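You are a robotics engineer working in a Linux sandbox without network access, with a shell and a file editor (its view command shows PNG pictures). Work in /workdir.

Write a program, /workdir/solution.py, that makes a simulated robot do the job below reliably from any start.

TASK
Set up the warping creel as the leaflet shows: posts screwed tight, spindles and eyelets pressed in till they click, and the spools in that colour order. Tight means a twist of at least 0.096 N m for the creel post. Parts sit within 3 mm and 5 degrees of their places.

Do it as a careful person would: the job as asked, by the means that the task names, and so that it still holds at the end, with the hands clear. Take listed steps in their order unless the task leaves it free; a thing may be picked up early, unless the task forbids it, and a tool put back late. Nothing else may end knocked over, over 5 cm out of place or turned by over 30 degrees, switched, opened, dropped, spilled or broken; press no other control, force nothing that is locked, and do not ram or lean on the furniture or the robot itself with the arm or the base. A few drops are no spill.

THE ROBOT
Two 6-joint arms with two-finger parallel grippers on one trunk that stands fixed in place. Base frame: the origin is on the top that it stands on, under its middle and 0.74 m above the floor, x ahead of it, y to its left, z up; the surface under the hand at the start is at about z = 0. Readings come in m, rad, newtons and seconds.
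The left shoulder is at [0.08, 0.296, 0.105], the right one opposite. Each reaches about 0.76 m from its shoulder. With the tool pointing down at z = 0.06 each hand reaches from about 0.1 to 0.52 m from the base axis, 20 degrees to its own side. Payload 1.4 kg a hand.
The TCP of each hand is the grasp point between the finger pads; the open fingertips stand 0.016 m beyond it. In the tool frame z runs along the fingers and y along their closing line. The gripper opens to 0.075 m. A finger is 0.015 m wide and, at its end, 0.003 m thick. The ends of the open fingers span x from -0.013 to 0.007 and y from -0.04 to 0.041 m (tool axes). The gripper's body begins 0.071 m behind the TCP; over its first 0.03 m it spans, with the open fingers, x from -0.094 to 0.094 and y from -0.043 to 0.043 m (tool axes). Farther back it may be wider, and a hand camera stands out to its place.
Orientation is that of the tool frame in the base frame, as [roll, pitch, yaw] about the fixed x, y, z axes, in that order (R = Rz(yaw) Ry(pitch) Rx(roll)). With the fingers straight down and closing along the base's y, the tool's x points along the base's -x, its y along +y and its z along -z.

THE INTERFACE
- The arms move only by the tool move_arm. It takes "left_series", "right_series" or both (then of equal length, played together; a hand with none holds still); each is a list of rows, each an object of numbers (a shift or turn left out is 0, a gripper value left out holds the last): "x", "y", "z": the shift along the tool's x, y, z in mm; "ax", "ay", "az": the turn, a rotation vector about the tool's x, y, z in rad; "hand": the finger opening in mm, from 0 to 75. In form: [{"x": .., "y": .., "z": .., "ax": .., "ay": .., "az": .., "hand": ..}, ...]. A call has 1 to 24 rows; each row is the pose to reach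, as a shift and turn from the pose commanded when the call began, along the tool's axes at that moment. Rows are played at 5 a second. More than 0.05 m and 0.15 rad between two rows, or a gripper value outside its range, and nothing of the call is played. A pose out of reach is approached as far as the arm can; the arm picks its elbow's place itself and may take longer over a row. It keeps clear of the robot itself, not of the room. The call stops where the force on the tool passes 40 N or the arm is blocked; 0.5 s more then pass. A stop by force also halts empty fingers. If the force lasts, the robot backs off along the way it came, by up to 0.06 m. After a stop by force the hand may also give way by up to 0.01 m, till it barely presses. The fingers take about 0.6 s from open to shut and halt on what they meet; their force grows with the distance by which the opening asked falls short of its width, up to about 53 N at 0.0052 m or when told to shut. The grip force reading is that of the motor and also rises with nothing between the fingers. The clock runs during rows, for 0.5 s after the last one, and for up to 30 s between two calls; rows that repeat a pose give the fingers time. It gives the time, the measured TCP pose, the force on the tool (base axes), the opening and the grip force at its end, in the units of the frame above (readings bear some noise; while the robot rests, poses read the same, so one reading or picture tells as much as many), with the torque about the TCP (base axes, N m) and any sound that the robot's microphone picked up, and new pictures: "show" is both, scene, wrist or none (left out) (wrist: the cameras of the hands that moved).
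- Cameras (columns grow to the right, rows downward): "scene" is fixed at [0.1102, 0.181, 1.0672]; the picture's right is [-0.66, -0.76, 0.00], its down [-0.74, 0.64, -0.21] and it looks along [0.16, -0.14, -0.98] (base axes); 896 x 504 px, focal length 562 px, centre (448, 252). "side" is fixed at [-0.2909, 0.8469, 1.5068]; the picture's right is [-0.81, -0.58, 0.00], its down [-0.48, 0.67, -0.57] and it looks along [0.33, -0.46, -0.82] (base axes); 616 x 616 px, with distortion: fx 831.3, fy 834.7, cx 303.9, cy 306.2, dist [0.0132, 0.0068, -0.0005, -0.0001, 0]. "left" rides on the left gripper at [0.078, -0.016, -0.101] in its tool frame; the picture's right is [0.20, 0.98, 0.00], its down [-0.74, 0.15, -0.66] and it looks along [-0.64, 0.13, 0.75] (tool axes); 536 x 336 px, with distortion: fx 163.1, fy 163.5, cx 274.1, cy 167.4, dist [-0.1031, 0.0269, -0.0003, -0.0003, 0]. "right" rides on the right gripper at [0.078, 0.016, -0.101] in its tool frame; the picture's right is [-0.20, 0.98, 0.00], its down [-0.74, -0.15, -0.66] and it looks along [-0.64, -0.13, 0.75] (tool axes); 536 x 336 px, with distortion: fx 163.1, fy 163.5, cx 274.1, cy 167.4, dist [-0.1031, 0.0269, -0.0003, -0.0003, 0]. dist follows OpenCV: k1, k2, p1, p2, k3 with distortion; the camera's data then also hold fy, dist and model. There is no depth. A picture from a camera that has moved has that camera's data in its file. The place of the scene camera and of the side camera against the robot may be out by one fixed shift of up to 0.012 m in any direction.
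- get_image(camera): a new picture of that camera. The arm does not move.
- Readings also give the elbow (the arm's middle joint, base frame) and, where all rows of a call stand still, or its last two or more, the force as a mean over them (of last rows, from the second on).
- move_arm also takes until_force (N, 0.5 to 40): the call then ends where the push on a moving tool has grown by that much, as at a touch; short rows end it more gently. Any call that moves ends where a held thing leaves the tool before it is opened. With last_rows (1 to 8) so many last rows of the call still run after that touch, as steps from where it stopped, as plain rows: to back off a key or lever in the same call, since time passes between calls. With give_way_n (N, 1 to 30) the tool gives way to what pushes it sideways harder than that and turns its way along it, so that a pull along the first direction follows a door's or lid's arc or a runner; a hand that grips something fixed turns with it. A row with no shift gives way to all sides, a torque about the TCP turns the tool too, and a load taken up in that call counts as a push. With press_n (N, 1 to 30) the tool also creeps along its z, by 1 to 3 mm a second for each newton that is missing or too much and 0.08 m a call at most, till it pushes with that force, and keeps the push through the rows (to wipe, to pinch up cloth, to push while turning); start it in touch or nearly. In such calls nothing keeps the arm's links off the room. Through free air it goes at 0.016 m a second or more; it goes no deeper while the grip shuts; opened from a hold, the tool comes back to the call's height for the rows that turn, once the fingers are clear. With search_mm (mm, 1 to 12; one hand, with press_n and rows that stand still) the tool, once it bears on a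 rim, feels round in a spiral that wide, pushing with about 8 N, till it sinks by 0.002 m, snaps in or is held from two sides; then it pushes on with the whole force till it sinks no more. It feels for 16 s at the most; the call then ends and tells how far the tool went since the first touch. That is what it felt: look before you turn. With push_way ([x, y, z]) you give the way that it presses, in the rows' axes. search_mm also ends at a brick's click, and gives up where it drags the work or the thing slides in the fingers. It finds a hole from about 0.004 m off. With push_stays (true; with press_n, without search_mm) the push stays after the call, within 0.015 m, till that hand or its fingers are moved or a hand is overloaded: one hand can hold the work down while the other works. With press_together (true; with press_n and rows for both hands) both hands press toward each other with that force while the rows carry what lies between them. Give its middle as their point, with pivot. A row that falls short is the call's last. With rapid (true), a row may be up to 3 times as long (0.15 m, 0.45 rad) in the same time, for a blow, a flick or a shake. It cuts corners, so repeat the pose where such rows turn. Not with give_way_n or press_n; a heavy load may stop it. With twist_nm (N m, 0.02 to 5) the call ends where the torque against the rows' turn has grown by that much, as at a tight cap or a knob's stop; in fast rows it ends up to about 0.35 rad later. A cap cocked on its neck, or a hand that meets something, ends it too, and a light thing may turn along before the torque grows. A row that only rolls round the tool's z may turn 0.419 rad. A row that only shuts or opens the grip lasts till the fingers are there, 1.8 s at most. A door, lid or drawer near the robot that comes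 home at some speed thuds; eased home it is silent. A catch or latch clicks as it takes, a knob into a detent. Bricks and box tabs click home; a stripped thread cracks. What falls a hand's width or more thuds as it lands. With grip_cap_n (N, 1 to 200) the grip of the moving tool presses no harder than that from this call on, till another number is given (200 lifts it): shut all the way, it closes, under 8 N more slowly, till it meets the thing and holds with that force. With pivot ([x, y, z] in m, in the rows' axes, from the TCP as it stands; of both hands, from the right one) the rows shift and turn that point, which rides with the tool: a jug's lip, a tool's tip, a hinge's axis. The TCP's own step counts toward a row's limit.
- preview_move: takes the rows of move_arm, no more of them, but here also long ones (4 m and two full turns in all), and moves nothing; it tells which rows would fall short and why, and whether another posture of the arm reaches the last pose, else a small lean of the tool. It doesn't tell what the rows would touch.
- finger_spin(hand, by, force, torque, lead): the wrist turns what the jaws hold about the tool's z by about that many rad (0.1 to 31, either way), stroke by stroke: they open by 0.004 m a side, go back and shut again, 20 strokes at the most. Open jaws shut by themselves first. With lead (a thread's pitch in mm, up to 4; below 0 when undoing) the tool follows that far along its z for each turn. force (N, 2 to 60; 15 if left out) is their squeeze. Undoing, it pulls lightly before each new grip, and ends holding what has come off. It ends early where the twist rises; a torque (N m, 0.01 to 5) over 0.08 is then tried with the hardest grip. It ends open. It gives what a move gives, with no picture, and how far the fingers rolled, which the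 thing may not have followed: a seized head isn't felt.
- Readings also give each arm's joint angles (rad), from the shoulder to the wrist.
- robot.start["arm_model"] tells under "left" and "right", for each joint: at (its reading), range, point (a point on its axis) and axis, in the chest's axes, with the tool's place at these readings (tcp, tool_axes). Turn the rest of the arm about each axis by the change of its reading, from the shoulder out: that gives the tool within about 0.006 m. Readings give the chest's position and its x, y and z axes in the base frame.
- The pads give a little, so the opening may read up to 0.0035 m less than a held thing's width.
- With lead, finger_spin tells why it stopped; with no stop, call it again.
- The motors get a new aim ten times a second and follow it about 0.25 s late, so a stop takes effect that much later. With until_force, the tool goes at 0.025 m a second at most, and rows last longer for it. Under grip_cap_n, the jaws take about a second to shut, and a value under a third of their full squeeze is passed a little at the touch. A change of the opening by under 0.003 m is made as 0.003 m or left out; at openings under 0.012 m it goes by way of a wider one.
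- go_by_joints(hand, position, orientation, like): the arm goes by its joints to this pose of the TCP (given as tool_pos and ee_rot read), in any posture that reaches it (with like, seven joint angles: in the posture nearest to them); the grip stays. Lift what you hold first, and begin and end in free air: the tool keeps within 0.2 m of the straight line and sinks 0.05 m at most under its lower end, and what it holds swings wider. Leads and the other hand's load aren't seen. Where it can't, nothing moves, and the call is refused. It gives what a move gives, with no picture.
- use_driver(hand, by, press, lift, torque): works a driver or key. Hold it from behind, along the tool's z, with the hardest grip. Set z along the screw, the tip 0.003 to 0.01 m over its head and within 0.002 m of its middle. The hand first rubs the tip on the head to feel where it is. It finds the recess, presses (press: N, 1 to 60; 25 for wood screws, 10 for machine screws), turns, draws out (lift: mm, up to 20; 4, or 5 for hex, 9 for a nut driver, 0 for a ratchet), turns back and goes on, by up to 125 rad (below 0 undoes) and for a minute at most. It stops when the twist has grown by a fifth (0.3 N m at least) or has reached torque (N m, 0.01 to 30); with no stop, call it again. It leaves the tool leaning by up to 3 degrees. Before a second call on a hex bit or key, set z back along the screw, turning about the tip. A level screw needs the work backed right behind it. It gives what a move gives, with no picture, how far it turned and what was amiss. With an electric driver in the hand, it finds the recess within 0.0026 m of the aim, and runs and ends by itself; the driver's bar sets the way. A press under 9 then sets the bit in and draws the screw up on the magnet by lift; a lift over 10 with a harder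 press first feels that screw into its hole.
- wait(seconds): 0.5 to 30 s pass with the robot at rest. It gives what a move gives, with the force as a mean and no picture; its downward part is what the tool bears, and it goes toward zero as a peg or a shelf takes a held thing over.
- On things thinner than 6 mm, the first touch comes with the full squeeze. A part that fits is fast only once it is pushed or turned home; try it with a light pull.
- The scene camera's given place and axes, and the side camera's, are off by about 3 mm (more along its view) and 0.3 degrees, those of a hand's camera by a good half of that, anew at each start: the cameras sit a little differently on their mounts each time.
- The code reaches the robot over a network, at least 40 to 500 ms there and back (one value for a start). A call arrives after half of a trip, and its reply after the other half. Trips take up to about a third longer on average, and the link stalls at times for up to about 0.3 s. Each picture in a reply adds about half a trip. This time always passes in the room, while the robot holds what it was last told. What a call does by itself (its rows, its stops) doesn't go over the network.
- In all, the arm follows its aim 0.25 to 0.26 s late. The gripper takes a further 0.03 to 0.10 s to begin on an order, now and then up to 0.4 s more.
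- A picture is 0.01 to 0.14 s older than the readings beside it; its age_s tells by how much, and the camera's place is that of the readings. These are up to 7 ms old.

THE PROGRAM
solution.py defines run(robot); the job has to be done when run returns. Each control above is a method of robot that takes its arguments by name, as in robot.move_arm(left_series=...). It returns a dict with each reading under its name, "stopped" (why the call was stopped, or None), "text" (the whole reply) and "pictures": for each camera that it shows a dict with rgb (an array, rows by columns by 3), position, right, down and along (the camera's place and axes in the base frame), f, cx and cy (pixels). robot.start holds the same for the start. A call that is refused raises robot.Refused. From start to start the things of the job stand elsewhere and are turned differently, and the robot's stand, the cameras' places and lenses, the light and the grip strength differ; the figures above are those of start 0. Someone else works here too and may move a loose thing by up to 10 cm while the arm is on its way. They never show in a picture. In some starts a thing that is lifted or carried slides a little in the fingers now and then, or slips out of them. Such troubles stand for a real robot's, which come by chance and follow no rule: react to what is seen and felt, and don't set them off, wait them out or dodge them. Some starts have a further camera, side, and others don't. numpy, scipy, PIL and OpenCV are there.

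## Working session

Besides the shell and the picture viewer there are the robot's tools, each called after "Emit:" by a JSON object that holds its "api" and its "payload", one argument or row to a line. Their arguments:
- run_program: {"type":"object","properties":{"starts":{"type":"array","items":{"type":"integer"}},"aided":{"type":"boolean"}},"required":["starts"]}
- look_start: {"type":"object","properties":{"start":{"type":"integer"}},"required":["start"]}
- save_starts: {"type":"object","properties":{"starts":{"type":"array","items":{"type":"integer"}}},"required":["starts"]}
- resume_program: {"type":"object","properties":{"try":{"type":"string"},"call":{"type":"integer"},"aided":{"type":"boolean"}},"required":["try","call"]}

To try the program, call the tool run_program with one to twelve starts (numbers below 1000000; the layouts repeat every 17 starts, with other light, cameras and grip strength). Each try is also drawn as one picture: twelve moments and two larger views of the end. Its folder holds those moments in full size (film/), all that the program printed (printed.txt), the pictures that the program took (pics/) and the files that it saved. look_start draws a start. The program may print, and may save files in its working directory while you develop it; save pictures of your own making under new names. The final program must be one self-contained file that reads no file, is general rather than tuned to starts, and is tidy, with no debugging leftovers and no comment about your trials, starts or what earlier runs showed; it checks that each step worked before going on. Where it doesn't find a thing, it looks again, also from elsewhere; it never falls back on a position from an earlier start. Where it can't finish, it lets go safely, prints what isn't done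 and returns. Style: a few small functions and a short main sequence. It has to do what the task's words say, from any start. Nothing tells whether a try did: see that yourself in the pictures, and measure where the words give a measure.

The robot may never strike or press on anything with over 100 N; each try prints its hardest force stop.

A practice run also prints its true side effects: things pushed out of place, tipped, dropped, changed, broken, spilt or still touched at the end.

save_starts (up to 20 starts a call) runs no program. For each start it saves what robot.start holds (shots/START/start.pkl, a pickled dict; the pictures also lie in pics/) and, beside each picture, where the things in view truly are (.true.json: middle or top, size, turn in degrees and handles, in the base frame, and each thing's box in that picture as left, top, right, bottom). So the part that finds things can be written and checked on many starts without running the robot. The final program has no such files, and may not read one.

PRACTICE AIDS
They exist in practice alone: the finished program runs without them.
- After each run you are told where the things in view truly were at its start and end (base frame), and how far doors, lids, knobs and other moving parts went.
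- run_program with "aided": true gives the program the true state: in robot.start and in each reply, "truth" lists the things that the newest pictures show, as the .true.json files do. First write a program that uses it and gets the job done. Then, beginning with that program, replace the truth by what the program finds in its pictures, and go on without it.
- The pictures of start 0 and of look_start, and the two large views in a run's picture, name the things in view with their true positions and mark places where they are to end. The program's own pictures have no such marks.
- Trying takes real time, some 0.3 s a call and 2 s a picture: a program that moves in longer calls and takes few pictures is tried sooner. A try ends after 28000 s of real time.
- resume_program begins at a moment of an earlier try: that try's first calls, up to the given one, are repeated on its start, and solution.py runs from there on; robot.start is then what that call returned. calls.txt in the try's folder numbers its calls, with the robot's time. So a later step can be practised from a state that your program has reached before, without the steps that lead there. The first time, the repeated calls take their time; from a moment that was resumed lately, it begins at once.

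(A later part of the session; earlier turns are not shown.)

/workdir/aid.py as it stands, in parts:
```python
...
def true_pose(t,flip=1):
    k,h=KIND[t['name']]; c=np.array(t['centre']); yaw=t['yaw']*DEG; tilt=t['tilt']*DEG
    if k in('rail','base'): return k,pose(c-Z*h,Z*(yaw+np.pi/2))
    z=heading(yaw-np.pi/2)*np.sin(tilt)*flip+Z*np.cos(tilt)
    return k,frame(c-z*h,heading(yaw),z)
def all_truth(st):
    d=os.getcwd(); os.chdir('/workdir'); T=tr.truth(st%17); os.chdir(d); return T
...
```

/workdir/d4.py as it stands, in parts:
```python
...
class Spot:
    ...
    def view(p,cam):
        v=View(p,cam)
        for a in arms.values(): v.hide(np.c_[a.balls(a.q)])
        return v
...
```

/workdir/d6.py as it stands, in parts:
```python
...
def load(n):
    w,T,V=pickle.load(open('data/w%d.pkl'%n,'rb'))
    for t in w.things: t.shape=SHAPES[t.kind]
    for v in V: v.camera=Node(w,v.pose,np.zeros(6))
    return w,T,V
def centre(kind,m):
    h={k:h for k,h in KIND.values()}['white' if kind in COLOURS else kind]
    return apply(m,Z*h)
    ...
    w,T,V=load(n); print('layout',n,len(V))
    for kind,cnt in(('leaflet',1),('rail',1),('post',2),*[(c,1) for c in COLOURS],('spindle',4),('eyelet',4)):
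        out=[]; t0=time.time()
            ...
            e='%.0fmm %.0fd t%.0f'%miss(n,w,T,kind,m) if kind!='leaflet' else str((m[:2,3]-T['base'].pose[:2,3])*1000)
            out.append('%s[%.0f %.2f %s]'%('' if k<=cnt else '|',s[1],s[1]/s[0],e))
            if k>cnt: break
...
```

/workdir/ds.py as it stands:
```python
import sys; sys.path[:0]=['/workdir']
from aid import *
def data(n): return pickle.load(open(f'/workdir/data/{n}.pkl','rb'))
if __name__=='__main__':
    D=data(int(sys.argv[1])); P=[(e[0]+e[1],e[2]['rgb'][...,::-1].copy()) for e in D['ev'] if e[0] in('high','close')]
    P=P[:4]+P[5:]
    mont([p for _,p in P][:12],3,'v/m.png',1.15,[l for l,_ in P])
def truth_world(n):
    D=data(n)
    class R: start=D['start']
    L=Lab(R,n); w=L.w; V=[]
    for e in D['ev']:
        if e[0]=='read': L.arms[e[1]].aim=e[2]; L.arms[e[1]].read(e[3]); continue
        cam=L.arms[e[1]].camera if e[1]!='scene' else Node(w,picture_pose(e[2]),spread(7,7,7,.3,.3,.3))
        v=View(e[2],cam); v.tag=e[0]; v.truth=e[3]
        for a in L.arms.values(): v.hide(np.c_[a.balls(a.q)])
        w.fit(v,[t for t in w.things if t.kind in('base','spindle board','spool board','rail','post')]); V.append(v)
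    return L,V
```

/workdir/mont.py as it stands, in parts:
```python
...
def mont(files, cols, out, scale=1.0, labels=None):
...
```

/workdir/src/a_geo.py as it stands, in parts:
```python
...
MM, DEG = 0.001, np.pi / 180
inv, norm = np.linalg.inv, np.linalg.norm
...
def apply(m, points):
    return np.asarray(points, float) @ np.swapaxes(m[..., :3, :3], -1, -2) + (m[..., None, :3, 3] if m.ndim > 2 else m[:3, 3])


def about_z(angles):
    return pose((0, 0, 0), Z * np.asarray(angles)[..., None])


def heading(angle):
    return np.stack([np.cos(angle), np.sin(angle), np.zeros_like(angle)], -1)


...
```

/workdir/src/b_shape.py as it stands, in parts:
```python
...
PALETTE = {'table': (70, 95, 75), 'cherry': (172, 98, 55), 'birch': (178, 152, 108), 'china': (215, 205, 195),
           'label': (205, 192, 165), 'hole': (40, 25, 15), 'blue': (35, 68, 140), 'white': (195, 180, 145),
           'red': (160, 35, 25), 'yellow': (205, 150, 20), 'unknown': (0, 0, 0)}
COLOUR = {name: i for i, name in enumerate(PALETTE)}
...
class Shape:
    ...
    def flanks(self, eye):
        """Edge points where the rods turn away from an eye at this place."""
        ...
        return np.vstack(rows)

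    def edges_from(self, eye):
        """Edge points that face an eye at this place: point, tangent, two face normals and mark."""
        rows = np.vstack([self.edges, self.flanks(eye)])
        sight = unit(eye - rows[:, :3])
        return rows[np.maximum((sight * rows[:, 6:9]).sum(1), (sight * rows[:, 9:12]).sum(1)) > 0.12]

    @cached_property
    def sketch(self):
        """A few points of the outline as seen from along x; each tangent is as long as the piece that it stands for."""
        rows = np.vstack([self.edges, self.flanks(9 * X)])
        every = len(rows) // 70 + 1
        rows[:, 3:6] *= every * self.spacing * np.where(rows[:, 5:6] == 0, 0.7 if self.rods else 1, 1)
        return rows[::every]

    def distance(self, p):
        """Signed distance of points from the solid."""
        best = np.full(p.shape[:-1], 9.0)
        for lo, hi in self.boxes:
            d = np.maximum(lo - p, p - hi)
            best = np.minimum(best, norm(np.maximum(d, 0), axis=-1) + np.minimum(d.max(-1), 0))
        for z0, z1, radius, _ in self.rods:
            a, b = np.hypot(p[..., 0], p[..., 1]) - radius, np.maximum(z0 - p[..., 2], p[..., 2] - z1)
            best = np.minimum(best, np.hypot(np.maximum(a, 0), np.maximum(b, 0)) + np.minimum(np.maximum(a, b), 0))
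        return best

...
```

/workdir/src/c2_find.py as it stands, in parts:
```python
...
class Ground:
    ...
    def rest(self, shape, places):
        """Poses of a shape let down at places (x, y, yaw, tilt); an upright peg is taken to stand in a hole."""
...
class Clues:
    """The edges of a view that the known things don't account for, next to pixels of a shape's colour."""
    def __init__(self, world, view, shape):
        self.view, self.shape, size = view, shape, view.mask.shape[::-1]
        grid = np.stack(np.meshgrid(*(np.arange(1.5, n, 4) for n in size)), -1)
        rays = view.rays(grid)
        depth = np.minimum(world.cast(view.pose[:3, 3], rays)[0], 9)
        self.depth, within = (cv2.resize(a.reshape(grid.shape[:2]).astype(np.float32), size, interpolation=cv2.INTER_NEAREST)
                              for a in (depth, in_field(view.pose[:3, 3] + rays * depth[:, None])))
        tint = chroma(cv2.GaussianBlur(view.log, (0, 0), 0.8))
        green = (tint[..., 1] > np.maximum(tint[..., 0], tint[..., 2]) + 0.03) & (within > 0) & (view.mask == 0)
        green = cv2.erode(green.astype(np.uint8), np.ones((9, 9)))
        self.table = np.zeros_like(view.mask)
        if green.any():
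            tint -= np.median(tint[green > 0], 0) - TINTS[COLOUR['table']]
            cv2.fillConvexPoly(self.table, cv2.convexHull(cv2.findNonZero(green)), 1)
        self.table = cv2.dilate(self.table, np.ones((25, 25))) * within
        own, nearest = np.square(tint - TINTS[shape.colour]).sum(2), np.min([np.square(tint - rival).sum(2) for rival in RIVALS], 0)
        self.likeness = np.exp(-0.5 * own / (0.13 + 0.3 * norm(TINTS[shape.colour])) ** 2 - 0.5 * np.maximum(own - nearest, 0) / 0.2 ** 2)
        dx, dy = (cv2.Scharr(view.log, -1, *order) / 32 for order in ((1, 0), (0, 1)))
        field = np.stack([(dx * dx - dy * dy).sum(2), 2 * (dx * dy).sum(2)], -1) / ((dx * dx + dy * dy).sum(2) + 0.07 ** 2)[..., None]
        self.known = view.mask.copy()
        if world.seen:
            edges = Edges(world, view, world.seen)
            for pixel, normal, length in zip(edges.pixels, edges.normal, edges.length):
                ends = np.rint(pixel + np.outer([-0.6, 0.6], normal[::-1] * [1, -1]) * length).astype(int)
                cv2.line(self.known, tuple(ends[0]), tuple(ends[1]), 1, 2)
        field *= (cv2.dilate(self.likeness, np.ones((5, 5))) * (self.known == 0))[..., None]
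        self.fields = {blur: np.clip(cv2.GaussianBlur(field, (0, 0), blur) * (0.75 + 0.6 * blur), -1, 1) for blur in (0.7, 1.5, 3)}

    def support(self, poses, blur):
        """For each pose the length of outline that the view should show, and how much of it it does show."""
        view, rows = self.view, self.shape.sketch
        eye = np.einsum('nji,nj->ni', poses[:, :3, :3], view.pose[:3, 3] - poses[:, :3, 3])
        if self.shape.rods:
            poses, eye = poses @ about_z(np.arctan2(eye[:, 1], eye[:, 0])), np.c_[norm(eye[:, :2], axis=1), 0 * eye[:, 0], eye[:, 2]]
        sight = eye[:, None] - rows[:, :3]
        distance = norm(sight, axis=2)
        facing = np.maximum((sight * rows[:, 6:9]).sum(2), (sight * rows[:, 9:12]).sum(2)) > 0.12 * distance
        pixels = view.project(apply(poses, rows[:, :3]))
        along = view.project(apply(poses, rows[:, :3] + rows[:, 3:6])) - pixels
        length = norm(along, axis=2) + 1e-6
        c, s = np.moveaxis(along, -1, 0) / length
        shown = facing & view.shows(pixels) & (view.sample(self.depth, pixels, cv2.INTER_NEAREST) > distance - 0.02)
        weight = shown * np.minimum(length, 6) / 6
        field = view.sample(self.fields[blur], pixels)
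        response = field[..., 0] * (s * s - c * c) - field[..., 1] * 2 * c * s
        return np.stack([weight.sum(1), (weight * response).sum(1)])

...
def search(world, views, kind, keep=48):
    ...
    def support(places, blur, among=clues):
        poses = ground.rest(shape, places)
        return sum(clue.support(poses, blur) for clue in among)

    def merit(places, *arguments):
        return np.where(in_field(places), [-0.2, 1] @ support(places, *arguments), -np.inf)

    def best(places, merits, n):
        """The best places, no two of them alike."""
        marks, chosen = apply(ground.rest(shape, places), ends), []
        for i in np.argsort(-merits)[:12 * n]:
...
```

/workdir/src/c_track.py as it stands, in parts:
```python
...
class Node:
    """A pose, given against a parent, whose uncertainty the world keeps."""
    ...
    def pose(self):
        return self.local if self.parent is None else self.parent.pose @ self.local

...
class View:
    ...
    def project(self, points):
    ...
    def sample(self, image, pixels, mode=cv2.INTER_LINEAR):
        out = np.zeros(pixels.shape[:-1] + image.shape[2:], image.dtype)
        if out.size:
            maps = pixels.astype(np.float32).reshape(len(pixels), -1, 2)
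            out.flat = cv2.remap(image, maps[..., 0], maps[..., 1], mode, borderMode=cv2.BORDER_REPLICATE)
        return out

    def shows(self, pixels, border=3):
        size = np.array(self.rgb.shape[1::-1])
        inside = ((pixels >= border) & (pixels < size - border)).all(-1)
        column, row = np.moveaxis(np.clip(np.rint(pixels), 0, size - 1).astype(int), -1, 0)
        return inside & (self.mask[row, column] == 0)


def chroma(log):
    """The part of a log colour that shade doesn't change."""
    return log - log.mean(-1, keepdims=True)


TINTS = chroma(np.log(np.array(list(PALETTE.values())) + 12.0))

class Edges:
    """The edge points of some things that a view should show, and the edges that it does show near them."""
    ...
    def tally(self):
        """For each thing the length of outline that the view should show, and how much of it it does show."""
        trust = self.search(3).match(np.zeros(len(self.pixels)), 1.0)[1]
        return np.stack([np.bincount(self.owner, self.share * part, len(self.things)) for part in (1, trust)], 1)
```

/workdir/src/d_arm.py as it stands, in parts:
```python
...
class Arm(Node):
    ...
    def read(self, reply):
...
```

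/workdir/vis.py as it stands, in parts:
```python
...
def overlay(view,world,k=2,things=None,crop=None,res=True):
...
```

View /workdir/v/m.png

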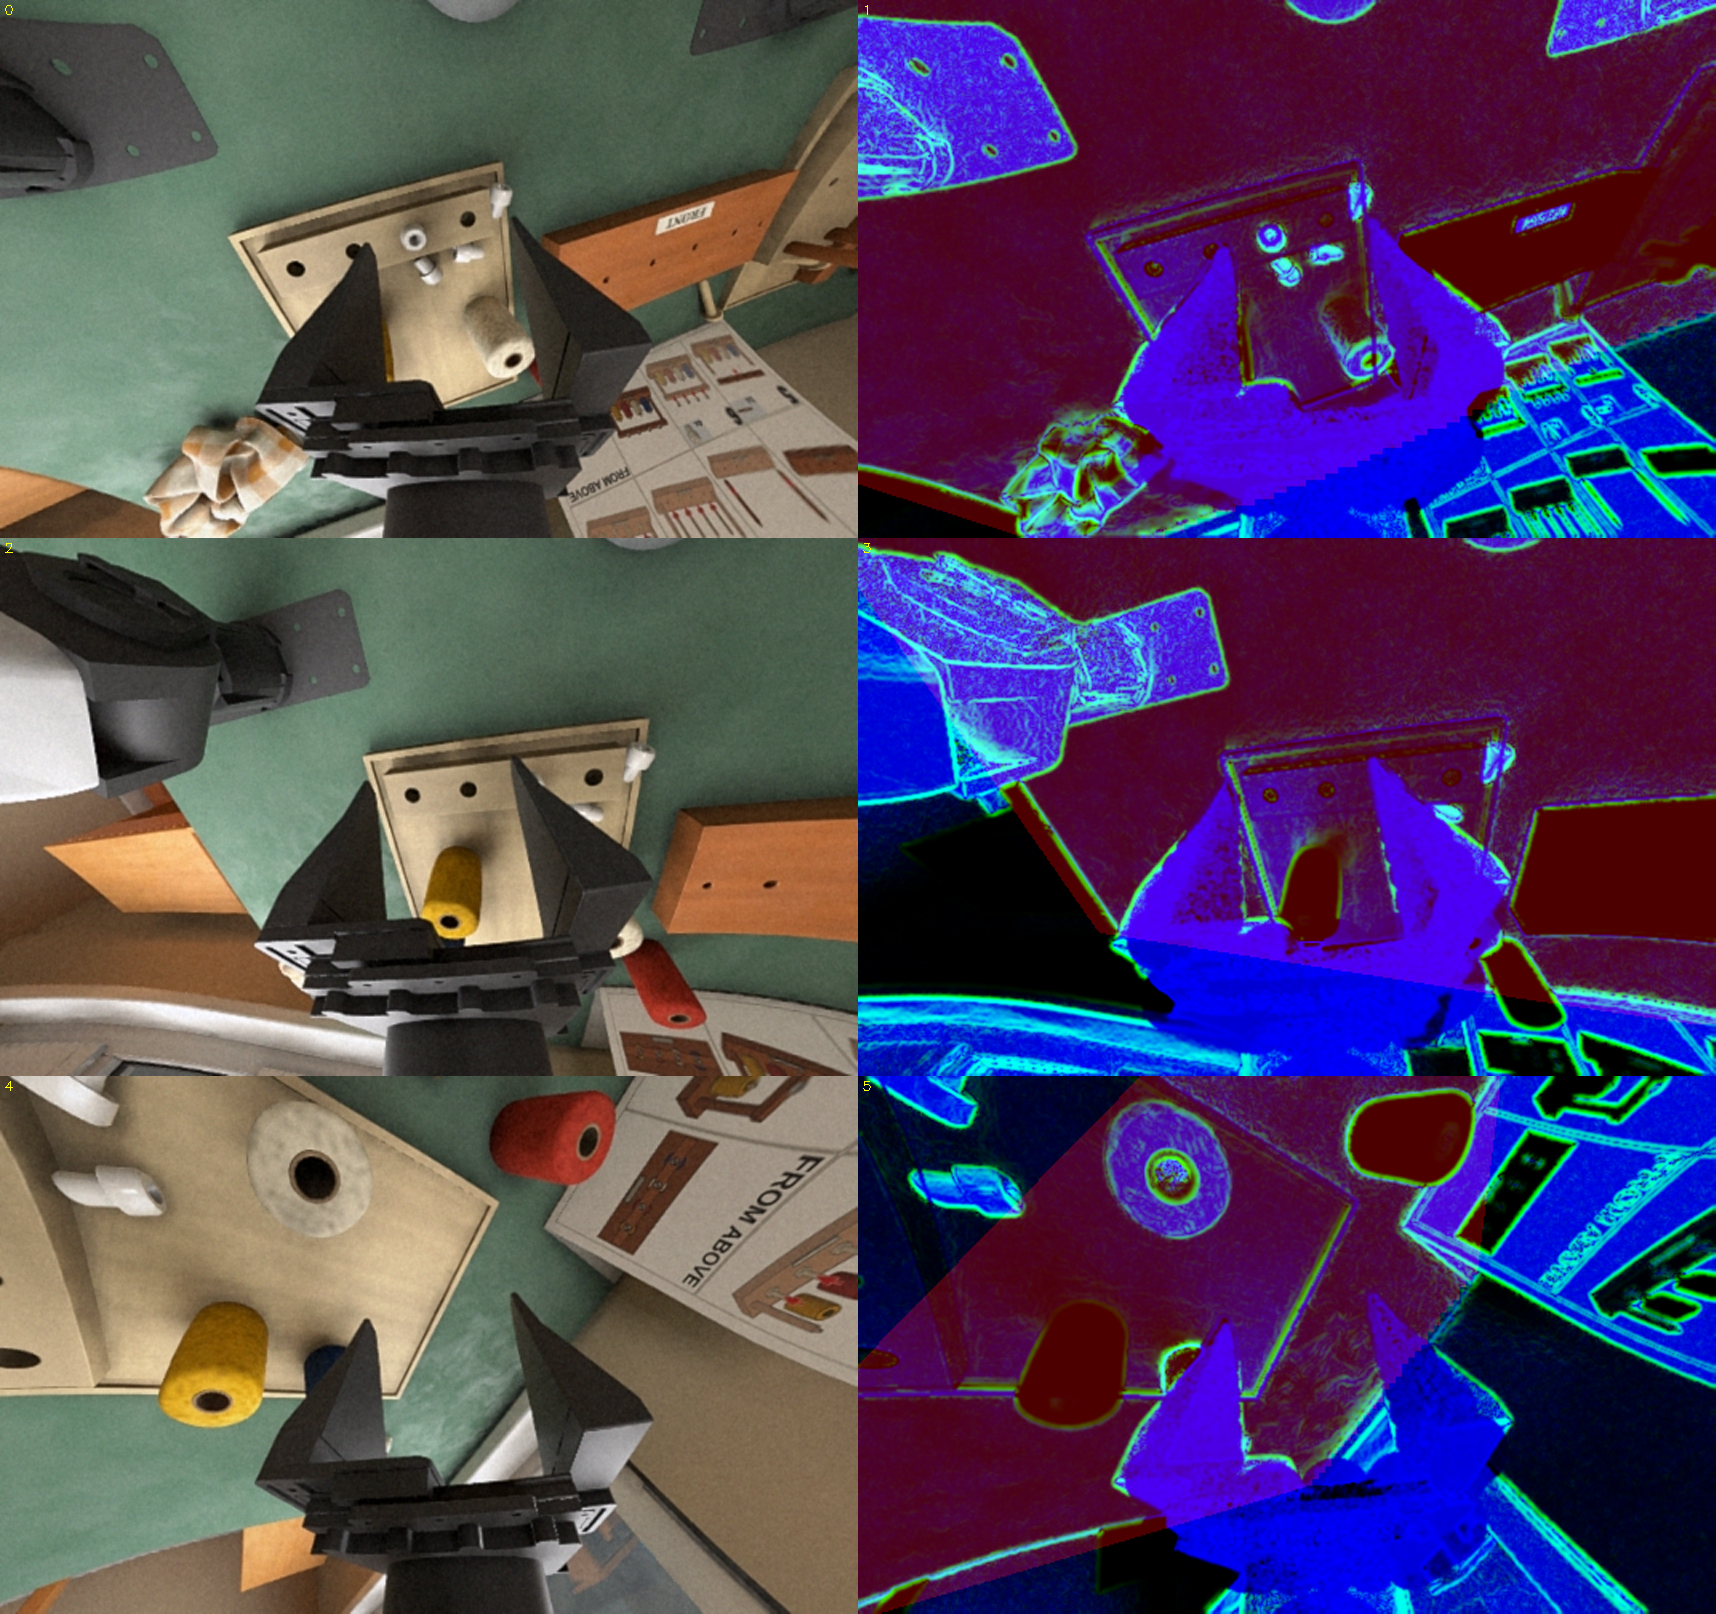

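```bash
cd /workdir && python3 - <<'E'
import re
p='src/b_shape.py'; s=open(p).read()
s=s.replace('''    def distance(self, p):
        """Signed distance of points from the solid."""''','''    @cached_property
    def core(self):
        """A few points well inside the rods."""
        return np.array([Z * (z0 + share * (z1 - z0)) + 0.55 * radius * heading(8 * share + i)
                         for i, (z0, z1, radius, _) in enumerate(self.rods) for share in (0.2, 0.5, 0.8)])

    def distance(self, p):
        """Signed distance of points from the solid."""''')
open(p,'w').write(s)
p='src/c2_find.py'; s=open(p).read()
s=s.replace('''        tint = chroma(cv2.GaussianBlur(view.log, (0, 0), 0.8))
''','''        smooth = cv2.GaussianBlur(view.log, (0, 0), 0.8)
        tint, light = chroma(smooth), smooth.mean(2) - LEVELS[shape.colour].mean()
''')
s=s.replace('''            cv2.fillConvexPoly(self.table''','''            light -= np.median(smooth[green > 0]) - LEVELS[COLOUR['table']].mean()
            cv2.fillConvexPoly(self.table''')
s=s.replace('''        self.likeness = np.exp(-0.5 * own / (0.13 + 0.3 * norm(TINTS[shape.colour])) ** 2 - 0.5 * np.maximum(own - nearest, 0) / 0.2 ** 2)
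''','''        self.likeness = np.exp(-0.5 * (own / (0.13 + 0.3 * norm(TINTS[shape.colour])) ** 2 + np.maximum(own - nearest, 0) / 0.2 ** 2
                                       + np.minimum(light + 0.45, 0) ** 2 / (0.15 + 0.8 * norm(TINTS[shape.colour])) ** 2))
''')
s=s.replace('''    def support(self, poses, blur):''','''    def sees(self, points, pixels):
        behind = norm(points - self.view.pose[:3, 3], axis=-1) - self.view.sample(self.depth, pixels, cv2.INTER_NEAREST)
        return self.view.shows(pixels) & (behind < 0.02)

    def filling(self, poses):
        """For each pose how many points of the core the view should show, and how many have the right colour."""
        points = apply(poses, self.shape.core)
        pixels = self.view.project(points)
        shown = self.sees(points, pixels)
        return np.stack([shown.sum(1), (shown * np.minimum(2 * self.view.sample(self.likeness, pixels), 1)).sum(1)])

    def support(self, poses, blur):''')
s=s.replace('''        pixels = view.project(apply(poses, rows[:, :3]))
''','''        points = apply(poses, rows[:, :3])
        pixels = view.project(points)
''')
s=s.replace('''        shown = facing & view.shows(pixels) & (view.sample(self.depth, pixels, cv2.INTER_NEAREST) > distance - 0.02)
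        weight = shown * np.minimum(length, 6) / 6
''','''        weight = (facing & self.sees(points, pixels)) * np.minimum(length, 6) / 6
''')
s=s.replace('''        poses = ground.rest(shape, places)
        return sum(clue.support(poses, blur) for clue in among)
''','''        poses = ground.rest(shape, places)
        return sum(clue.support(poses, blur) for clue in among) * np.stack([np.ones(len(poses)), 0.3 + 0.7 * filled(poses)])

    def filled(poses):
        if not shape.rods:
            return np.ones(len(poses))
        shown, right = sum(clue.filling(poses) for clue in clues)
        return right / (shown + 1)
''')
open(p,'w').write(s)
p='src/c_track.py'; s=open(p).read()
s=s.replace("TINTS = chroma(np.log(np.array(list(PALETTE.values())) + 12.0))","LEVELS = np.log(np.array(list(PALETTE.values()), np.float32) + 12)\nTINTS = chroma(LEVELS)")
open(p,'w').write(s)
E
sed -i "s/s\[1\]\/s\[0\],e/s[1]\/(s[0]+1e-9),e/; s/(('leaflet',1),('rail',1),('post',2),/(('leaflet',1),('rail',1),('post',2),/" d6.py
export OMP_NUM_THREADS=1; (python3 d6.py 0 1 2 > v/a.txt & python3 d6.py 4 5 6 > v/b.txt; wait; cat v/a.txt v/b.txt | grep -v -e leaflet -e rail -e blue -e yellow)
```

```text
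layout 0 15
   post [85 0.38 0mm 0d t0] [81 0.35 1mm 0d t0] |[29 0.30 947mm 80d t0] 6.7s
   white [141 0.63 1mm 0d t0] |[51 0.41 323mm 72d t0] 5.5s
   red [83 0.42 1mm 0d t0] |[0 0.00 236mm 87d t0] 5.7s
   spindle [154 0.51 1mm 3d t95] [134 0.49 2mm 14d t96] [128 0.50 1mm 13d t96] [43 0.34 279mm 54d t95] |[37 0.36 183mm 53d t95] 7.1s
   eyelet [54 0.43 1mm 25d t74] [39 0.39 2mm 87d t90] [8 0.35 555mm 85d t90] [7 0.35 546mm 89d t90] 6.6s
layout 1 15
   post [88 0.38 1mm 0d t0] [87 0.37 2mm 0d t0] |[0 0.22 289mm 0d t0] 6.7s
   white [79 0.58 1mm 0d t0] |[33 0.39 349mm 70d t0] 5.2s
   red [75 0.46 1mm 0d t0] |[0 0.00 286mm 0d t0] 5.0s
   spindle [102 0.49 2mm 18d t86] [91 0.47 2mm 13d t96] [75 0.43 3mm 4d t95] [51 0.29 2mm 27d t95] |[29 0.35 221mm 57d t95] 5.7s
   eyelet [31 0.23 220mm 76d t76] [0 0.25 378mm 17d t90] [0 0.00 418mm 82d t90] [0 0.00 472mm 90d t90] |[0 0.00 420mm 84d t90] 5.8s
layout 2 15
   post [76 0.45 0mm 0d t0] [75 0.39 0mm 0d t0] |[53 0.31 437mm 90d t0] 5.1s
   white [90 0.48 0mm 0d t0] |[36 0.46 349mm 75d t0] 4.3s
   red [101 0.43 1mm 0d t0] |[0 0.00 629mm 59d t0] 4.4s
   spindle [107 0.40 2mm 24d t84] [89 0.48 1mm 26d t95] [76 0.51 2mm 4d t95] [80 0.43 2mm 21d t86] |[47 0.34 322mm 55d t95] 5.5s
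   eyelet [25 0.21 203mm 90d t90] [4 0.27 465mm 38d t90] [1 0.22 511mm 90d t90] [0 0.27 529mm 72d t90] |[0 0.25 430mm 90d t90] 5.5s
layout 4 15
   post [98 0.43 1mm 0d t0] [79 0.38 2mm 0d t0] |[39 0.22 37mm 0d t0] 6.6s
   white [129 0.63 0mm 0d t0] |[57 0.38 257mm 64d t0] 5.4s
   red [67 0.38 1mm 0d t0] |[0 0.00 429mm 89d t0] 5.7s
   spindle [62 0.44 1mm 18d t86] [62 0.36 1mm 0d t0] [39 0.32 341mm 28d t93] [42 0.30 242mm 33d t93] |[25 0.26 11mm 20d t93] 7.1s
   eyelet [1 0.44 559mm 27d t90] [0 0.41 534mm 12d t90] [1 0.23 358mm 90d t90] [3 0.20 398mm 15d t90] |[0 0.00 437mm 90d t90] 6.6s
layout 5 15
   post [82 0.39 0mm 0d t0] [69 0.30 1mm 0d t0] |[27 0.25 1042mm 89d t0] 6.8s
   white [63 0.61 0mm 0d t0] |[17 0.47 173mm 68d t0] 5.4s
   red [48 0.33 1mm 0d t0] |[0 0.00 215mm 0d t0] 5.1s
   spindle [79 0.46 1mm 27d t95] [77 0.47 1mm 6d t86] [67 0.42 1mm 25d t95] [55 0.49 1mm 4d t85] |[18 0.36 337mm 32d t95] 5.8s
   eyelet [31 0.32 185mm 90d t90] [3 0.22 271mm 88d t90] [1 0.23 424mm 36d t90] [0 0.00 423mm 90d t90] |[0 0.00 414mm 82d t90] 5.5s
layout 6 15
   post [81 0.38 0mm 0d t0] [77 0.32 1mm 0d t0] |[20 0.36 1059mm 79d t0] 5.3s
   white [50 0.48 1mm 0d t0] |[28 0.39 259mm 69d t0] 4.3s
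   red [45 0.27 1mm 0d t0] |[0 0.00 167mm 0d t0] 4.4s
   spindle [73 0.47 1mm 10d t95] [48 0.42 4mm 4d t86] [64 0.33 5mm 15d t86] [25 0.27 152mm 60d t86] |[15 0.32 334mm 65d t86] 5.4s
   eyelet [27 0.33 219mm 90d t90] [21 0.28 203mm 90d t90] [3 0.33 554mm 39d t90] [2 0.34 600mm 40d t90] |[2 0.41 535mm 44d t90] 5.4s
```

```bash
cd /workdir && cat > d8.py <<'E'
from d6 import *
n=int(sys.argv[1]); kind=sys.argv[2]; w,T,V=load(n); ims=[]
name={k:nm for nm,(k,h) in KIND.items()}[kind]
B=T['base'].pose
if B[0,0]<0: B=B@about_z(np.pi)
B=B@pose(-np.r_[dev.BASES[n],0])
C=[Clues(w,v,SHAPES[kind]) for v in V]
for t in all_truth(n):
    if t['name']!=name: continue
    P=np.array([B@pose(t['centre'])@about_z(a*DEG)@pose(-np.array(t['centre']))@true_pose(t)[1] for a in range(0,360,5)])
    S=np.array([c.support(P,1.5) for c in C]); k=S[:,1].sum(0).argmax(); F=sum(c.filling(P[k:k+1]) for c in C)
    print(t['centre'],t['yaw'],t['tilt'],'turn',k*5,S[:,:,k].sum(0),F.T,'fine',sum(c.support(P[k:k+1],.7) for c in C).T)
    nd=Node(w,P[k],np.zeros(6),kind=kind)
    for i in np.argsort(-S[:,0,k])[:4]:
        p=V[i].project(centre(kind,P[k])); r=25 if kind=='eyelet' else 50; x,y=np.clip(p-r,0,np.array(V[i].rgb.shape[1::-1])-2*r).astype(int)
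        ims.append(overlay(V[i],w,200//r//2*2 ,[nd],(x,y,x+2*r,y+2*r)))
mont(ims,4,'v/m.png',.8)
E
export OMP_NUM_THREADS=1; python3 d8.py 1 eyelet
```

```text
[0.215, -0.042, 0.018] 70.0 90 turn 270 [86.96 10.  ] [[42.   41.76]] fine [[86.96 14.4 ]]
[0.182, -0.087, 0.025] -90.0 0 turn 210 [51.33  8.38] [[30.   29.05]] fine [[51.33  8.25]]
[0.218, -0.082, 0.018] -156.0 90 turn 270 [91.31 13.1 ] [[38.   37.28]] fine [[91.31 14.  ]]
[0.177, -0.011, 0.02] -34.0 76 turn 35 [80.28  6.39] [[42.   37.28]] fine [[80.28  5.46]]
```

View /workdir/v/m.png

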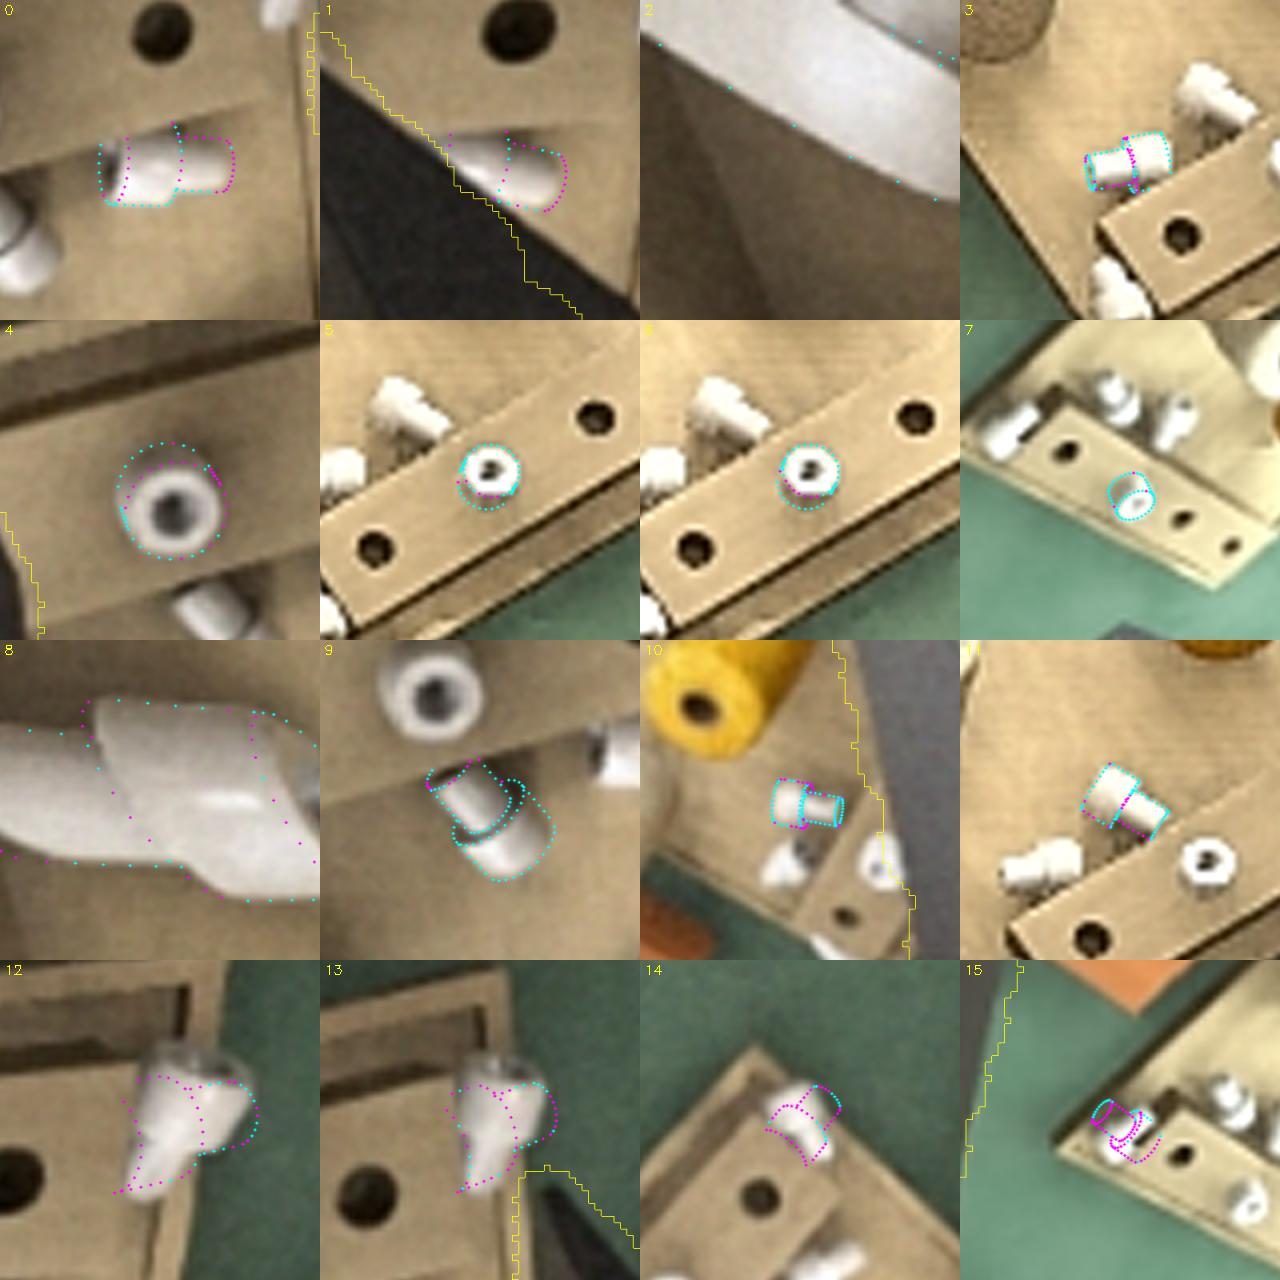

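```bash
cd /workdir && cat >> d8.py <<'E'
    for i in np.argsort(-S[:,0,k])[:6]:
        E=Edges(w,V[i],[nd]); print('   ',i,V[i].tag,S[i,:,k],C[i].support(P[k:k+1],.7).T,E.tally(), V[i].sample(C[i].likeness,V[i].project(apply(P[k],SHAPES[kind].core))))
E
export OMP_NUM_THREADS=1; python3 d8.py 1 eyelet | head -24
```

```text
  File "/workdir/d8.py", line 18
    for i in np.argsort(-S[:,0,k])[:6]:
IndentationError: unexpected indent
```

```bash
cd /workdir && python3 - <<'E'
s=open('d8.py').read(); m="mont(ims,4,'v/m.png',.8)\n"; open('d8.py','w').write(s.replace(m,'')+m)
E
export OMP_NUM_THREADS=1; python3 d8.py 1 eyelet | head -22
```

```text
[0.215, -0.042, 0.018] 70.0 90 turn 270 [86.96 10.  ] [[42.   41.76]] fine [[86.96 14.4 ]]
    12 close [15.5   0.33] [[15.5   0.94]] [[10.84  4.34]] [0.91 0.69 0.93 0.82 0.94 0.89]
    13 close [13.41 -0.65] [[13.41 -0.17]] [[6.75 1.65]] [0.96 0.73 0.94 0.94 0.6  0.  ]
    14 close [12.46  7.15] [[12.46  6.73]] [[16.76  9.57]] [0.93 0.94 0.93 0.92 0.87 0.92]
    0 start [9.82 0.27] [[9.82 0.92]] [[12.15  6.18]] [0.79 0.87 0.72 0.89 0.72 0.66]
    7 scene [9.81 0.19] [[9.81 0.81]] [[12.15  5.96]] [0.78 0.87 0.7  0.87 0.69 0.63]
    6 high [9.77 0.61] [[9.77 1.71]] [[10.29  4.31]] [0.9  0.93 0.93 0.92 0.9  0.9 ]
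[0.182, -0.087, 0.025] -90.0 0 turn 210 [51.33  8.38] [[30.   29.05]] fine [[51.33  8.25]]
    12 close [16.61  4.08] [[16.61  3.65]] [[10.98  4.11]] [0.03 0.61 0.91 0.94 0.8  0.94]
    0 start [9.4  1.18] [[9.4  1.21]] [[7.16 4.52]] [0.84 0.72 0.9  0.77 0.73 0.66]
    7 scene [9.39 1.23] [[9.39 1.25]] [[7.16 4.51]] [0.8  0.72 0.88 0.76 0.73 0.68]
    3 high [6.85 0.37] [[6.85 0.6 ]] [[7.43 4.79]] [0.63 0.71 0.7  0.92 0.92 0.93]
    6 high [5.55 0.79] [[5.55 0.62]] [[3.55 2.04]] [0.91 0.55 0.9  0.9  0.92 0.91]
    5 high [3.52 0.73] [[3.52 0.92]] [[4.05 2.95]] [0.04 0.84 0.92 0.93 0.94 0.91]
[0.218, -0.082, 0.018] -156.0 90 turn 270 [91.31 13.1 ] [[38.   37.28]] fine [[91.31 14.  ]]
    14 close [41.33  9.38] [[41.33  6.93]] [[38.2  12.34]] [0.93 0.93 0.84 0.93 0.93 0.93]
    12 close [16.17  2.32] [[16.17  3.42]] [[13.96  7.89]] [0.89 0.93 0.33 0.87 0.31 0.94]
    5 high [8.17 0.22] [[8.17 1.01]] [[13.35  5.35]] [0.68 0.62 0.85 0.94 0.94 0.89]
    0 start [7.75 0.36] [[7.75 0.91]] [[9.91 5.65]] [0.8  0.77 0.92 0.7  0.92 0.88]
    7 scene [7.74 0.42] [[7.74 1.08]] [[9.91 5.87]] [0.8  0.78 0.93 0.66 0.91 0.86]
    3 high [7.44 0.23] [[7.44 0.25]] [[10.43  5.21]] [0.94 0.94 0.94 0.93 0.88 0.94]
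[0.177, -0.011, 0.02] -34.0 76 turn 35 [80.28  6.39] [[42.   37.28]] fine [[80.28  5.46]]
```

```bash
cd /workdir && cat > d9.py <<'E'
from d6 import *
w,T,V=load(1); v=V[12]; c=Clues(w,v,SHAPES['eyelet']); f=c.fields[.7]
hsv=np.dstack([(np.arctan2(f[...,1],f[...,0])%(2*np.pi))/2/np.pi*180,f[...,0]*0+255,np.minimum(norm(f,axis=2),1)*255]).astype(np.uint8)
sl=np.s_[100:190,230:330]
mont([v.rgb[sl][...,::-1].copy(),cv2.cvtColor(hsv,cv2.COLOR_HSV2BGR)[sl].copy()],2,'v/m.png',6)
print(SHAPES['eyelet'].sketch[:,:6]*1000)
E
python3 d9.py | awk 'NR%5==1'
```

```text
[[  6.     0.   -14.     0.     2.8    0.  ]
 [ -3.74   4.69 -14.    -2.19  -1.75   0.  ]
 [ -1.34  -5.85 -14.     2.73  -0.62   0.  ]
 [  5.41   2.6    0.    -1.21   2.52   0.  ]
 [ -5.41   2.6    0.    -1.21  -2.52   0.  ]
 [  1.34  -5.85   0.     2.73   0.62  -0.  ]
 [  5.92   7.43   0.    -2.19   1.75   0.  ]
 [ -9.5    0.     0.    -0.    -2.8    0.  ]
 [  5.92  -7.43   0.     2.19   1.75  -0.  ]
 [  2.11   9.26  12.    -2.73   0.62   0.  ]
 [ -8.56  -4.12  12.     1.21  -2.52   0.  ]
 [  8.56  -4.12  12.     1.21   2.52  -0.  ]
 [  0.    -6.   -11.     0.     0.     4.  ]
 [  0.01   9.5    9.     0.     0.     4.  ]
```

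View /workdir/v/m.png

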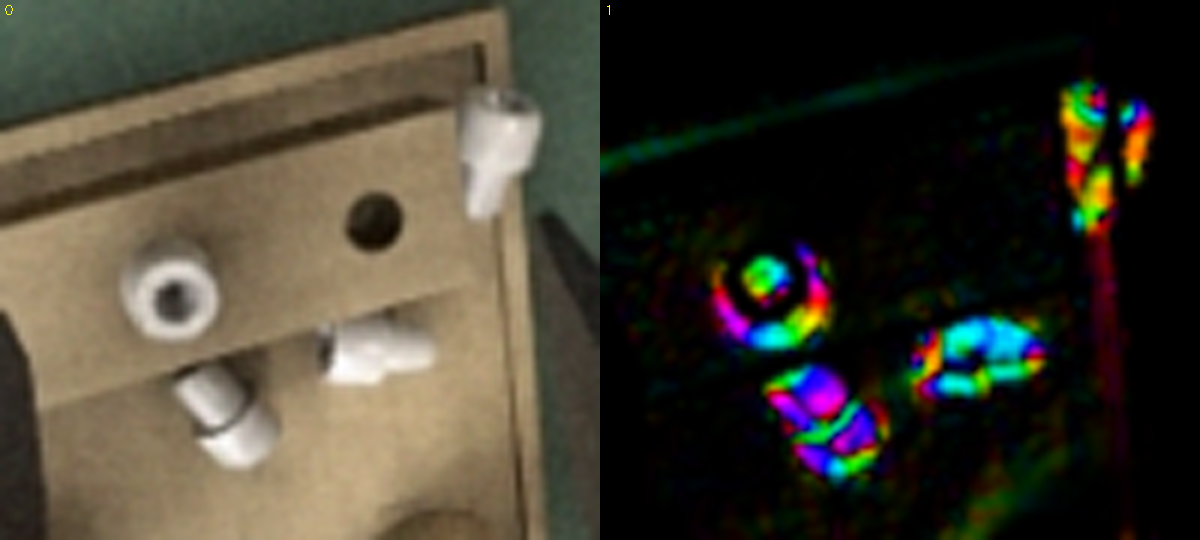

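```bash
cd /workdir && python3 - <<'E'
p='src/b_shape.py'; s=open(p).read()
s=s.replace('''        rows = np.vstack([self.edges, self.flanks(9 * X)])
        every = len(rows) // 70 + 1
        rows[:, 3:6] *= every * self.spacing * np.where(rows[:, 5:6] == 0, 0.7 if self.rods else 1, 1)
''','''        rows = np.vstack([self.edges, self.flanks(9 * X)])
        if self.rods:
            rows = rows[self.distance(rows[:, :3] + MM * (rows[:, 6:9] + rows[:, 9:12])) > 0]
            rows[:, 3:6] *= np.where(rows[:, 5:6] == 0, np.hypot(rows[:, :1], rows[:, 1:2]).clip(0, 0.02) * 0.3 / self.spacing, 1)
        every = len(rows) // 70 + 1
        rows[:, 3:6] *= every * self.spacing
''')
open(p,'w').write(s)
p='src/c2_find.py'; s=open(p).read()
s=s.replace("behind < 0.02","behind < 0.008").replace(", size, interpolation=cv2.INTER_NEAREST)",", size)")
s=s.replace("* within\n","* (within > 0.5)\n")
s=s.replace('''        facing = np.maximum((sight * rows[:, 6:9]).sum(2), (sight * rows[:, 9:12]).sum(2)) > 0.12 * distance
''','''        faces = np.stack([(sight * rows[:, 6:9]).sum(2), (sight * rows[:, 9:12]).sum(2)]) / distance
        facing = (faces.max(0) > 0.12) * np.where((faces.min(0) > 0.2) & bool(self.shape.rods), 0.4, 1)
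''')
s=s.replace("(facing & self.sees(points, pixels)) * np","facing * self.sees(points, pixels) * np")
s=s.replace("(weight * response).sum(1)","(weight * np.maximum(response, -0.3)).sum(1)")
open(p,'w').write(s)
E
export OMP_NUM_THREADS=1; python3 d8.py 1 eyelet | grep -v '^  '; (python3 d6.py 0 1 2 > v/a.txt & python3 d6.py 4 5 6 > v/b.txt; wait; cat v/a.txt v/b.txt | grep -v -e leaflet -e rail -e blue -e yellow)
```

```text
[0.215, -0.042, 0.018] 70.0 90 turn 270 [85.63 17.96] [[42.   41.76]] fine [[85.63 20.83]]
[0.182, -0.087, 0.025] -90.0 0 turn 25 [46.19 13.22] [[26.   24.92]] fine [[46.19 14.31]]
[0.218, -0.082, 0.018] -156.0 90 turn 265 [92.18 18.18] [[38.   37.39]] fine [[92.18 19.62]]
[0.177, -0.011, 0.02] -34.0 76 turn 285 [80.34  9.48] [[41. 41.]] fine [[80.34 11.25]]
layout 0 15
   post [84 0.49 0mm 0d t0] [85 0.47 0mm 0d t0] |[37 0.36 942mm 78d t0] 5.3s
   white [123 0.60 1mm 0d t0] |[43 0.52 322mm 67d t0] 4.6s
   red [85 0.44 0mm 0d t0] |[0 0.00 283mm 87d t0] 4.4s
   spindle [160 0.58 0mm 4d t95] [132 0.55 2mm 13d t96] [125 0.57 2mm 14d t96] [54 0.40 2mm 23d t95] |[42 0.45 196mm 71d t95] 5.4s
   eyelet [81 0.55 1mm 21d t74] [46 0.45 1mm 88d t90] [9 0.40 556mm 89d t90] [12 0.29 414mm 87d t90] |[12 0.28 422mm 89d t90] 5.3s
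layout 1 15
   post [85 0.48 0mm 0d t0] [83 0.45 2mm 0d t0] |[40 0.26 416mm 89d t0] 5.4s
   white [81 0.55 1mm 0d t0] |[31 0.40 350mm 63d t0] 4.6s
   red [81 0.48 1mm 0d t0] |[0 0.00 268mm 0d t0] 4.6s
   spindle [104 0.55 1mm 17d t86] [99 0.57 2mm 13d t96] [72 0.45 3mm 5d t95] [45 0.34 1mm 25d t95] |[33 0.38 94mm 60d t95] 5.3s
   eyelet [7 0.28 405mm 84d t90] [4 0.26 472mm 84d t90] [4 0.25 410mm 90d t90] [3 0.24 453mm 31d t90] |[1 0.31 616mm 79d t90] 5.0s
layout 2 15
   post [75 0.58 0mm 0d t0] [78 0.51 0mm 0d t0] |[53 0.35 437mm 89d t0] 5.2s
   white [91 0.45 1mm 0d t0] |[47 0.34 163mm 85d t0] 4.7s
   red [107 0.46 1mm 0d t0] |[-0 -0.00 598mm 0d t0] 4.9s
   spindle [114 0.50 2mm 25d t84] [94 0.54 2mm 24d t95] [79 0.60 1mm 1d t95] [81 0.47 1mm 19d t86] |[47 0.47 327mm 67d t95] 5.6s
   eyelet [43 0.29 2mm 88d t90] [26 0.26 1mm 0d t0] [11 0.25 405mm 84d t90] [5 0.21 443mm 25d t90] |[6 0.21 381mm 90d t90] 5.5s
layout 4 15
   post [91 0.52 0mm 0d t0] [80 0.49 0mm 0d t0] |[29 0.35 1002mm 85d t0] 5.3s
   white [120 0.58 0mm 0d t0] |[54 0.41 256mm 58d t0] 4.6s
   red [75 0.41 0mm 0d t0] |[0 0.00 312mm 0d t0] 4.5s
   spindle [60 0.47 2mm 18d t86] [61 0.47 1mm 0d t0] [52 0.41 354mm 56d t93] [43 0.39 255mm 58d t93] |[33 0.39 4mm 13d t93] 5.4s
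   eyelet [34 0.38 2mm 8d t90] [30 0.29 7mm 90d t90] [15 0.29 252mm 52d t90] [11 0.34 222mm 90d t90] |[10 0.32 251mm 90d t90] 5.3s
layout 5 15
   post [82 0.52 1mm 0d t0] [71 0.40 2mm 0d t0] |[22 0.44 1113mm 87d t0] 5.4s
   white [67 0.55 0mm 0d t0] |[31 0.29 260mm 83d t0] 4.5s
   red [53 0.36 1mm 0d t0] |[0 0.00 176mm 83d t0] 4.6s
   spindle [84 0.53 1mm 28d t95] [77 0.50 1mm 5d t86] [69 0.49 1mm 24d t95] [55 0.50 1mm 3d t85] |[11 0.37 340mm 30d t95] 5.3s
   eyelet [42 0.39 1mm 88d t90] [40 0.35 1mm 88d t90] [16 0.22 192mm 90d t90] [3 0.39 308mm 90d t90] |[1 0.42 427mm 35d t90] 5.0s
layout 6 15
   post [81 0.51 0mm 0d t0] [75 0.39 1mm 0d t0] |[19 0.46 1060mm 86d t0] 5.4s
   white [45 0.42 0mm 0d t0] |[25 0.45 259mm 70d t0] 4.6s
   red [54 0.31 1mm 0d t0] |[0 0.00 163mm 90d t0] 5.0s
   spindle [73 0.53 1mm 11d t95] [49 0.47 4mm 4d t86] [60 0.34 3mm 13d t86] [43 0.30 3mm 8d t95] |[27 0.34 153mm 63d t86] 5.6s
   eyelet [21 0.28 216mm 36d t90] [15 0.29 202mm 90d t90] [24 0.25 234mm 25d t90] [5 0.38 537mm 56d t90] |[4 0.53 599mm 55d t90] 5.3s
```

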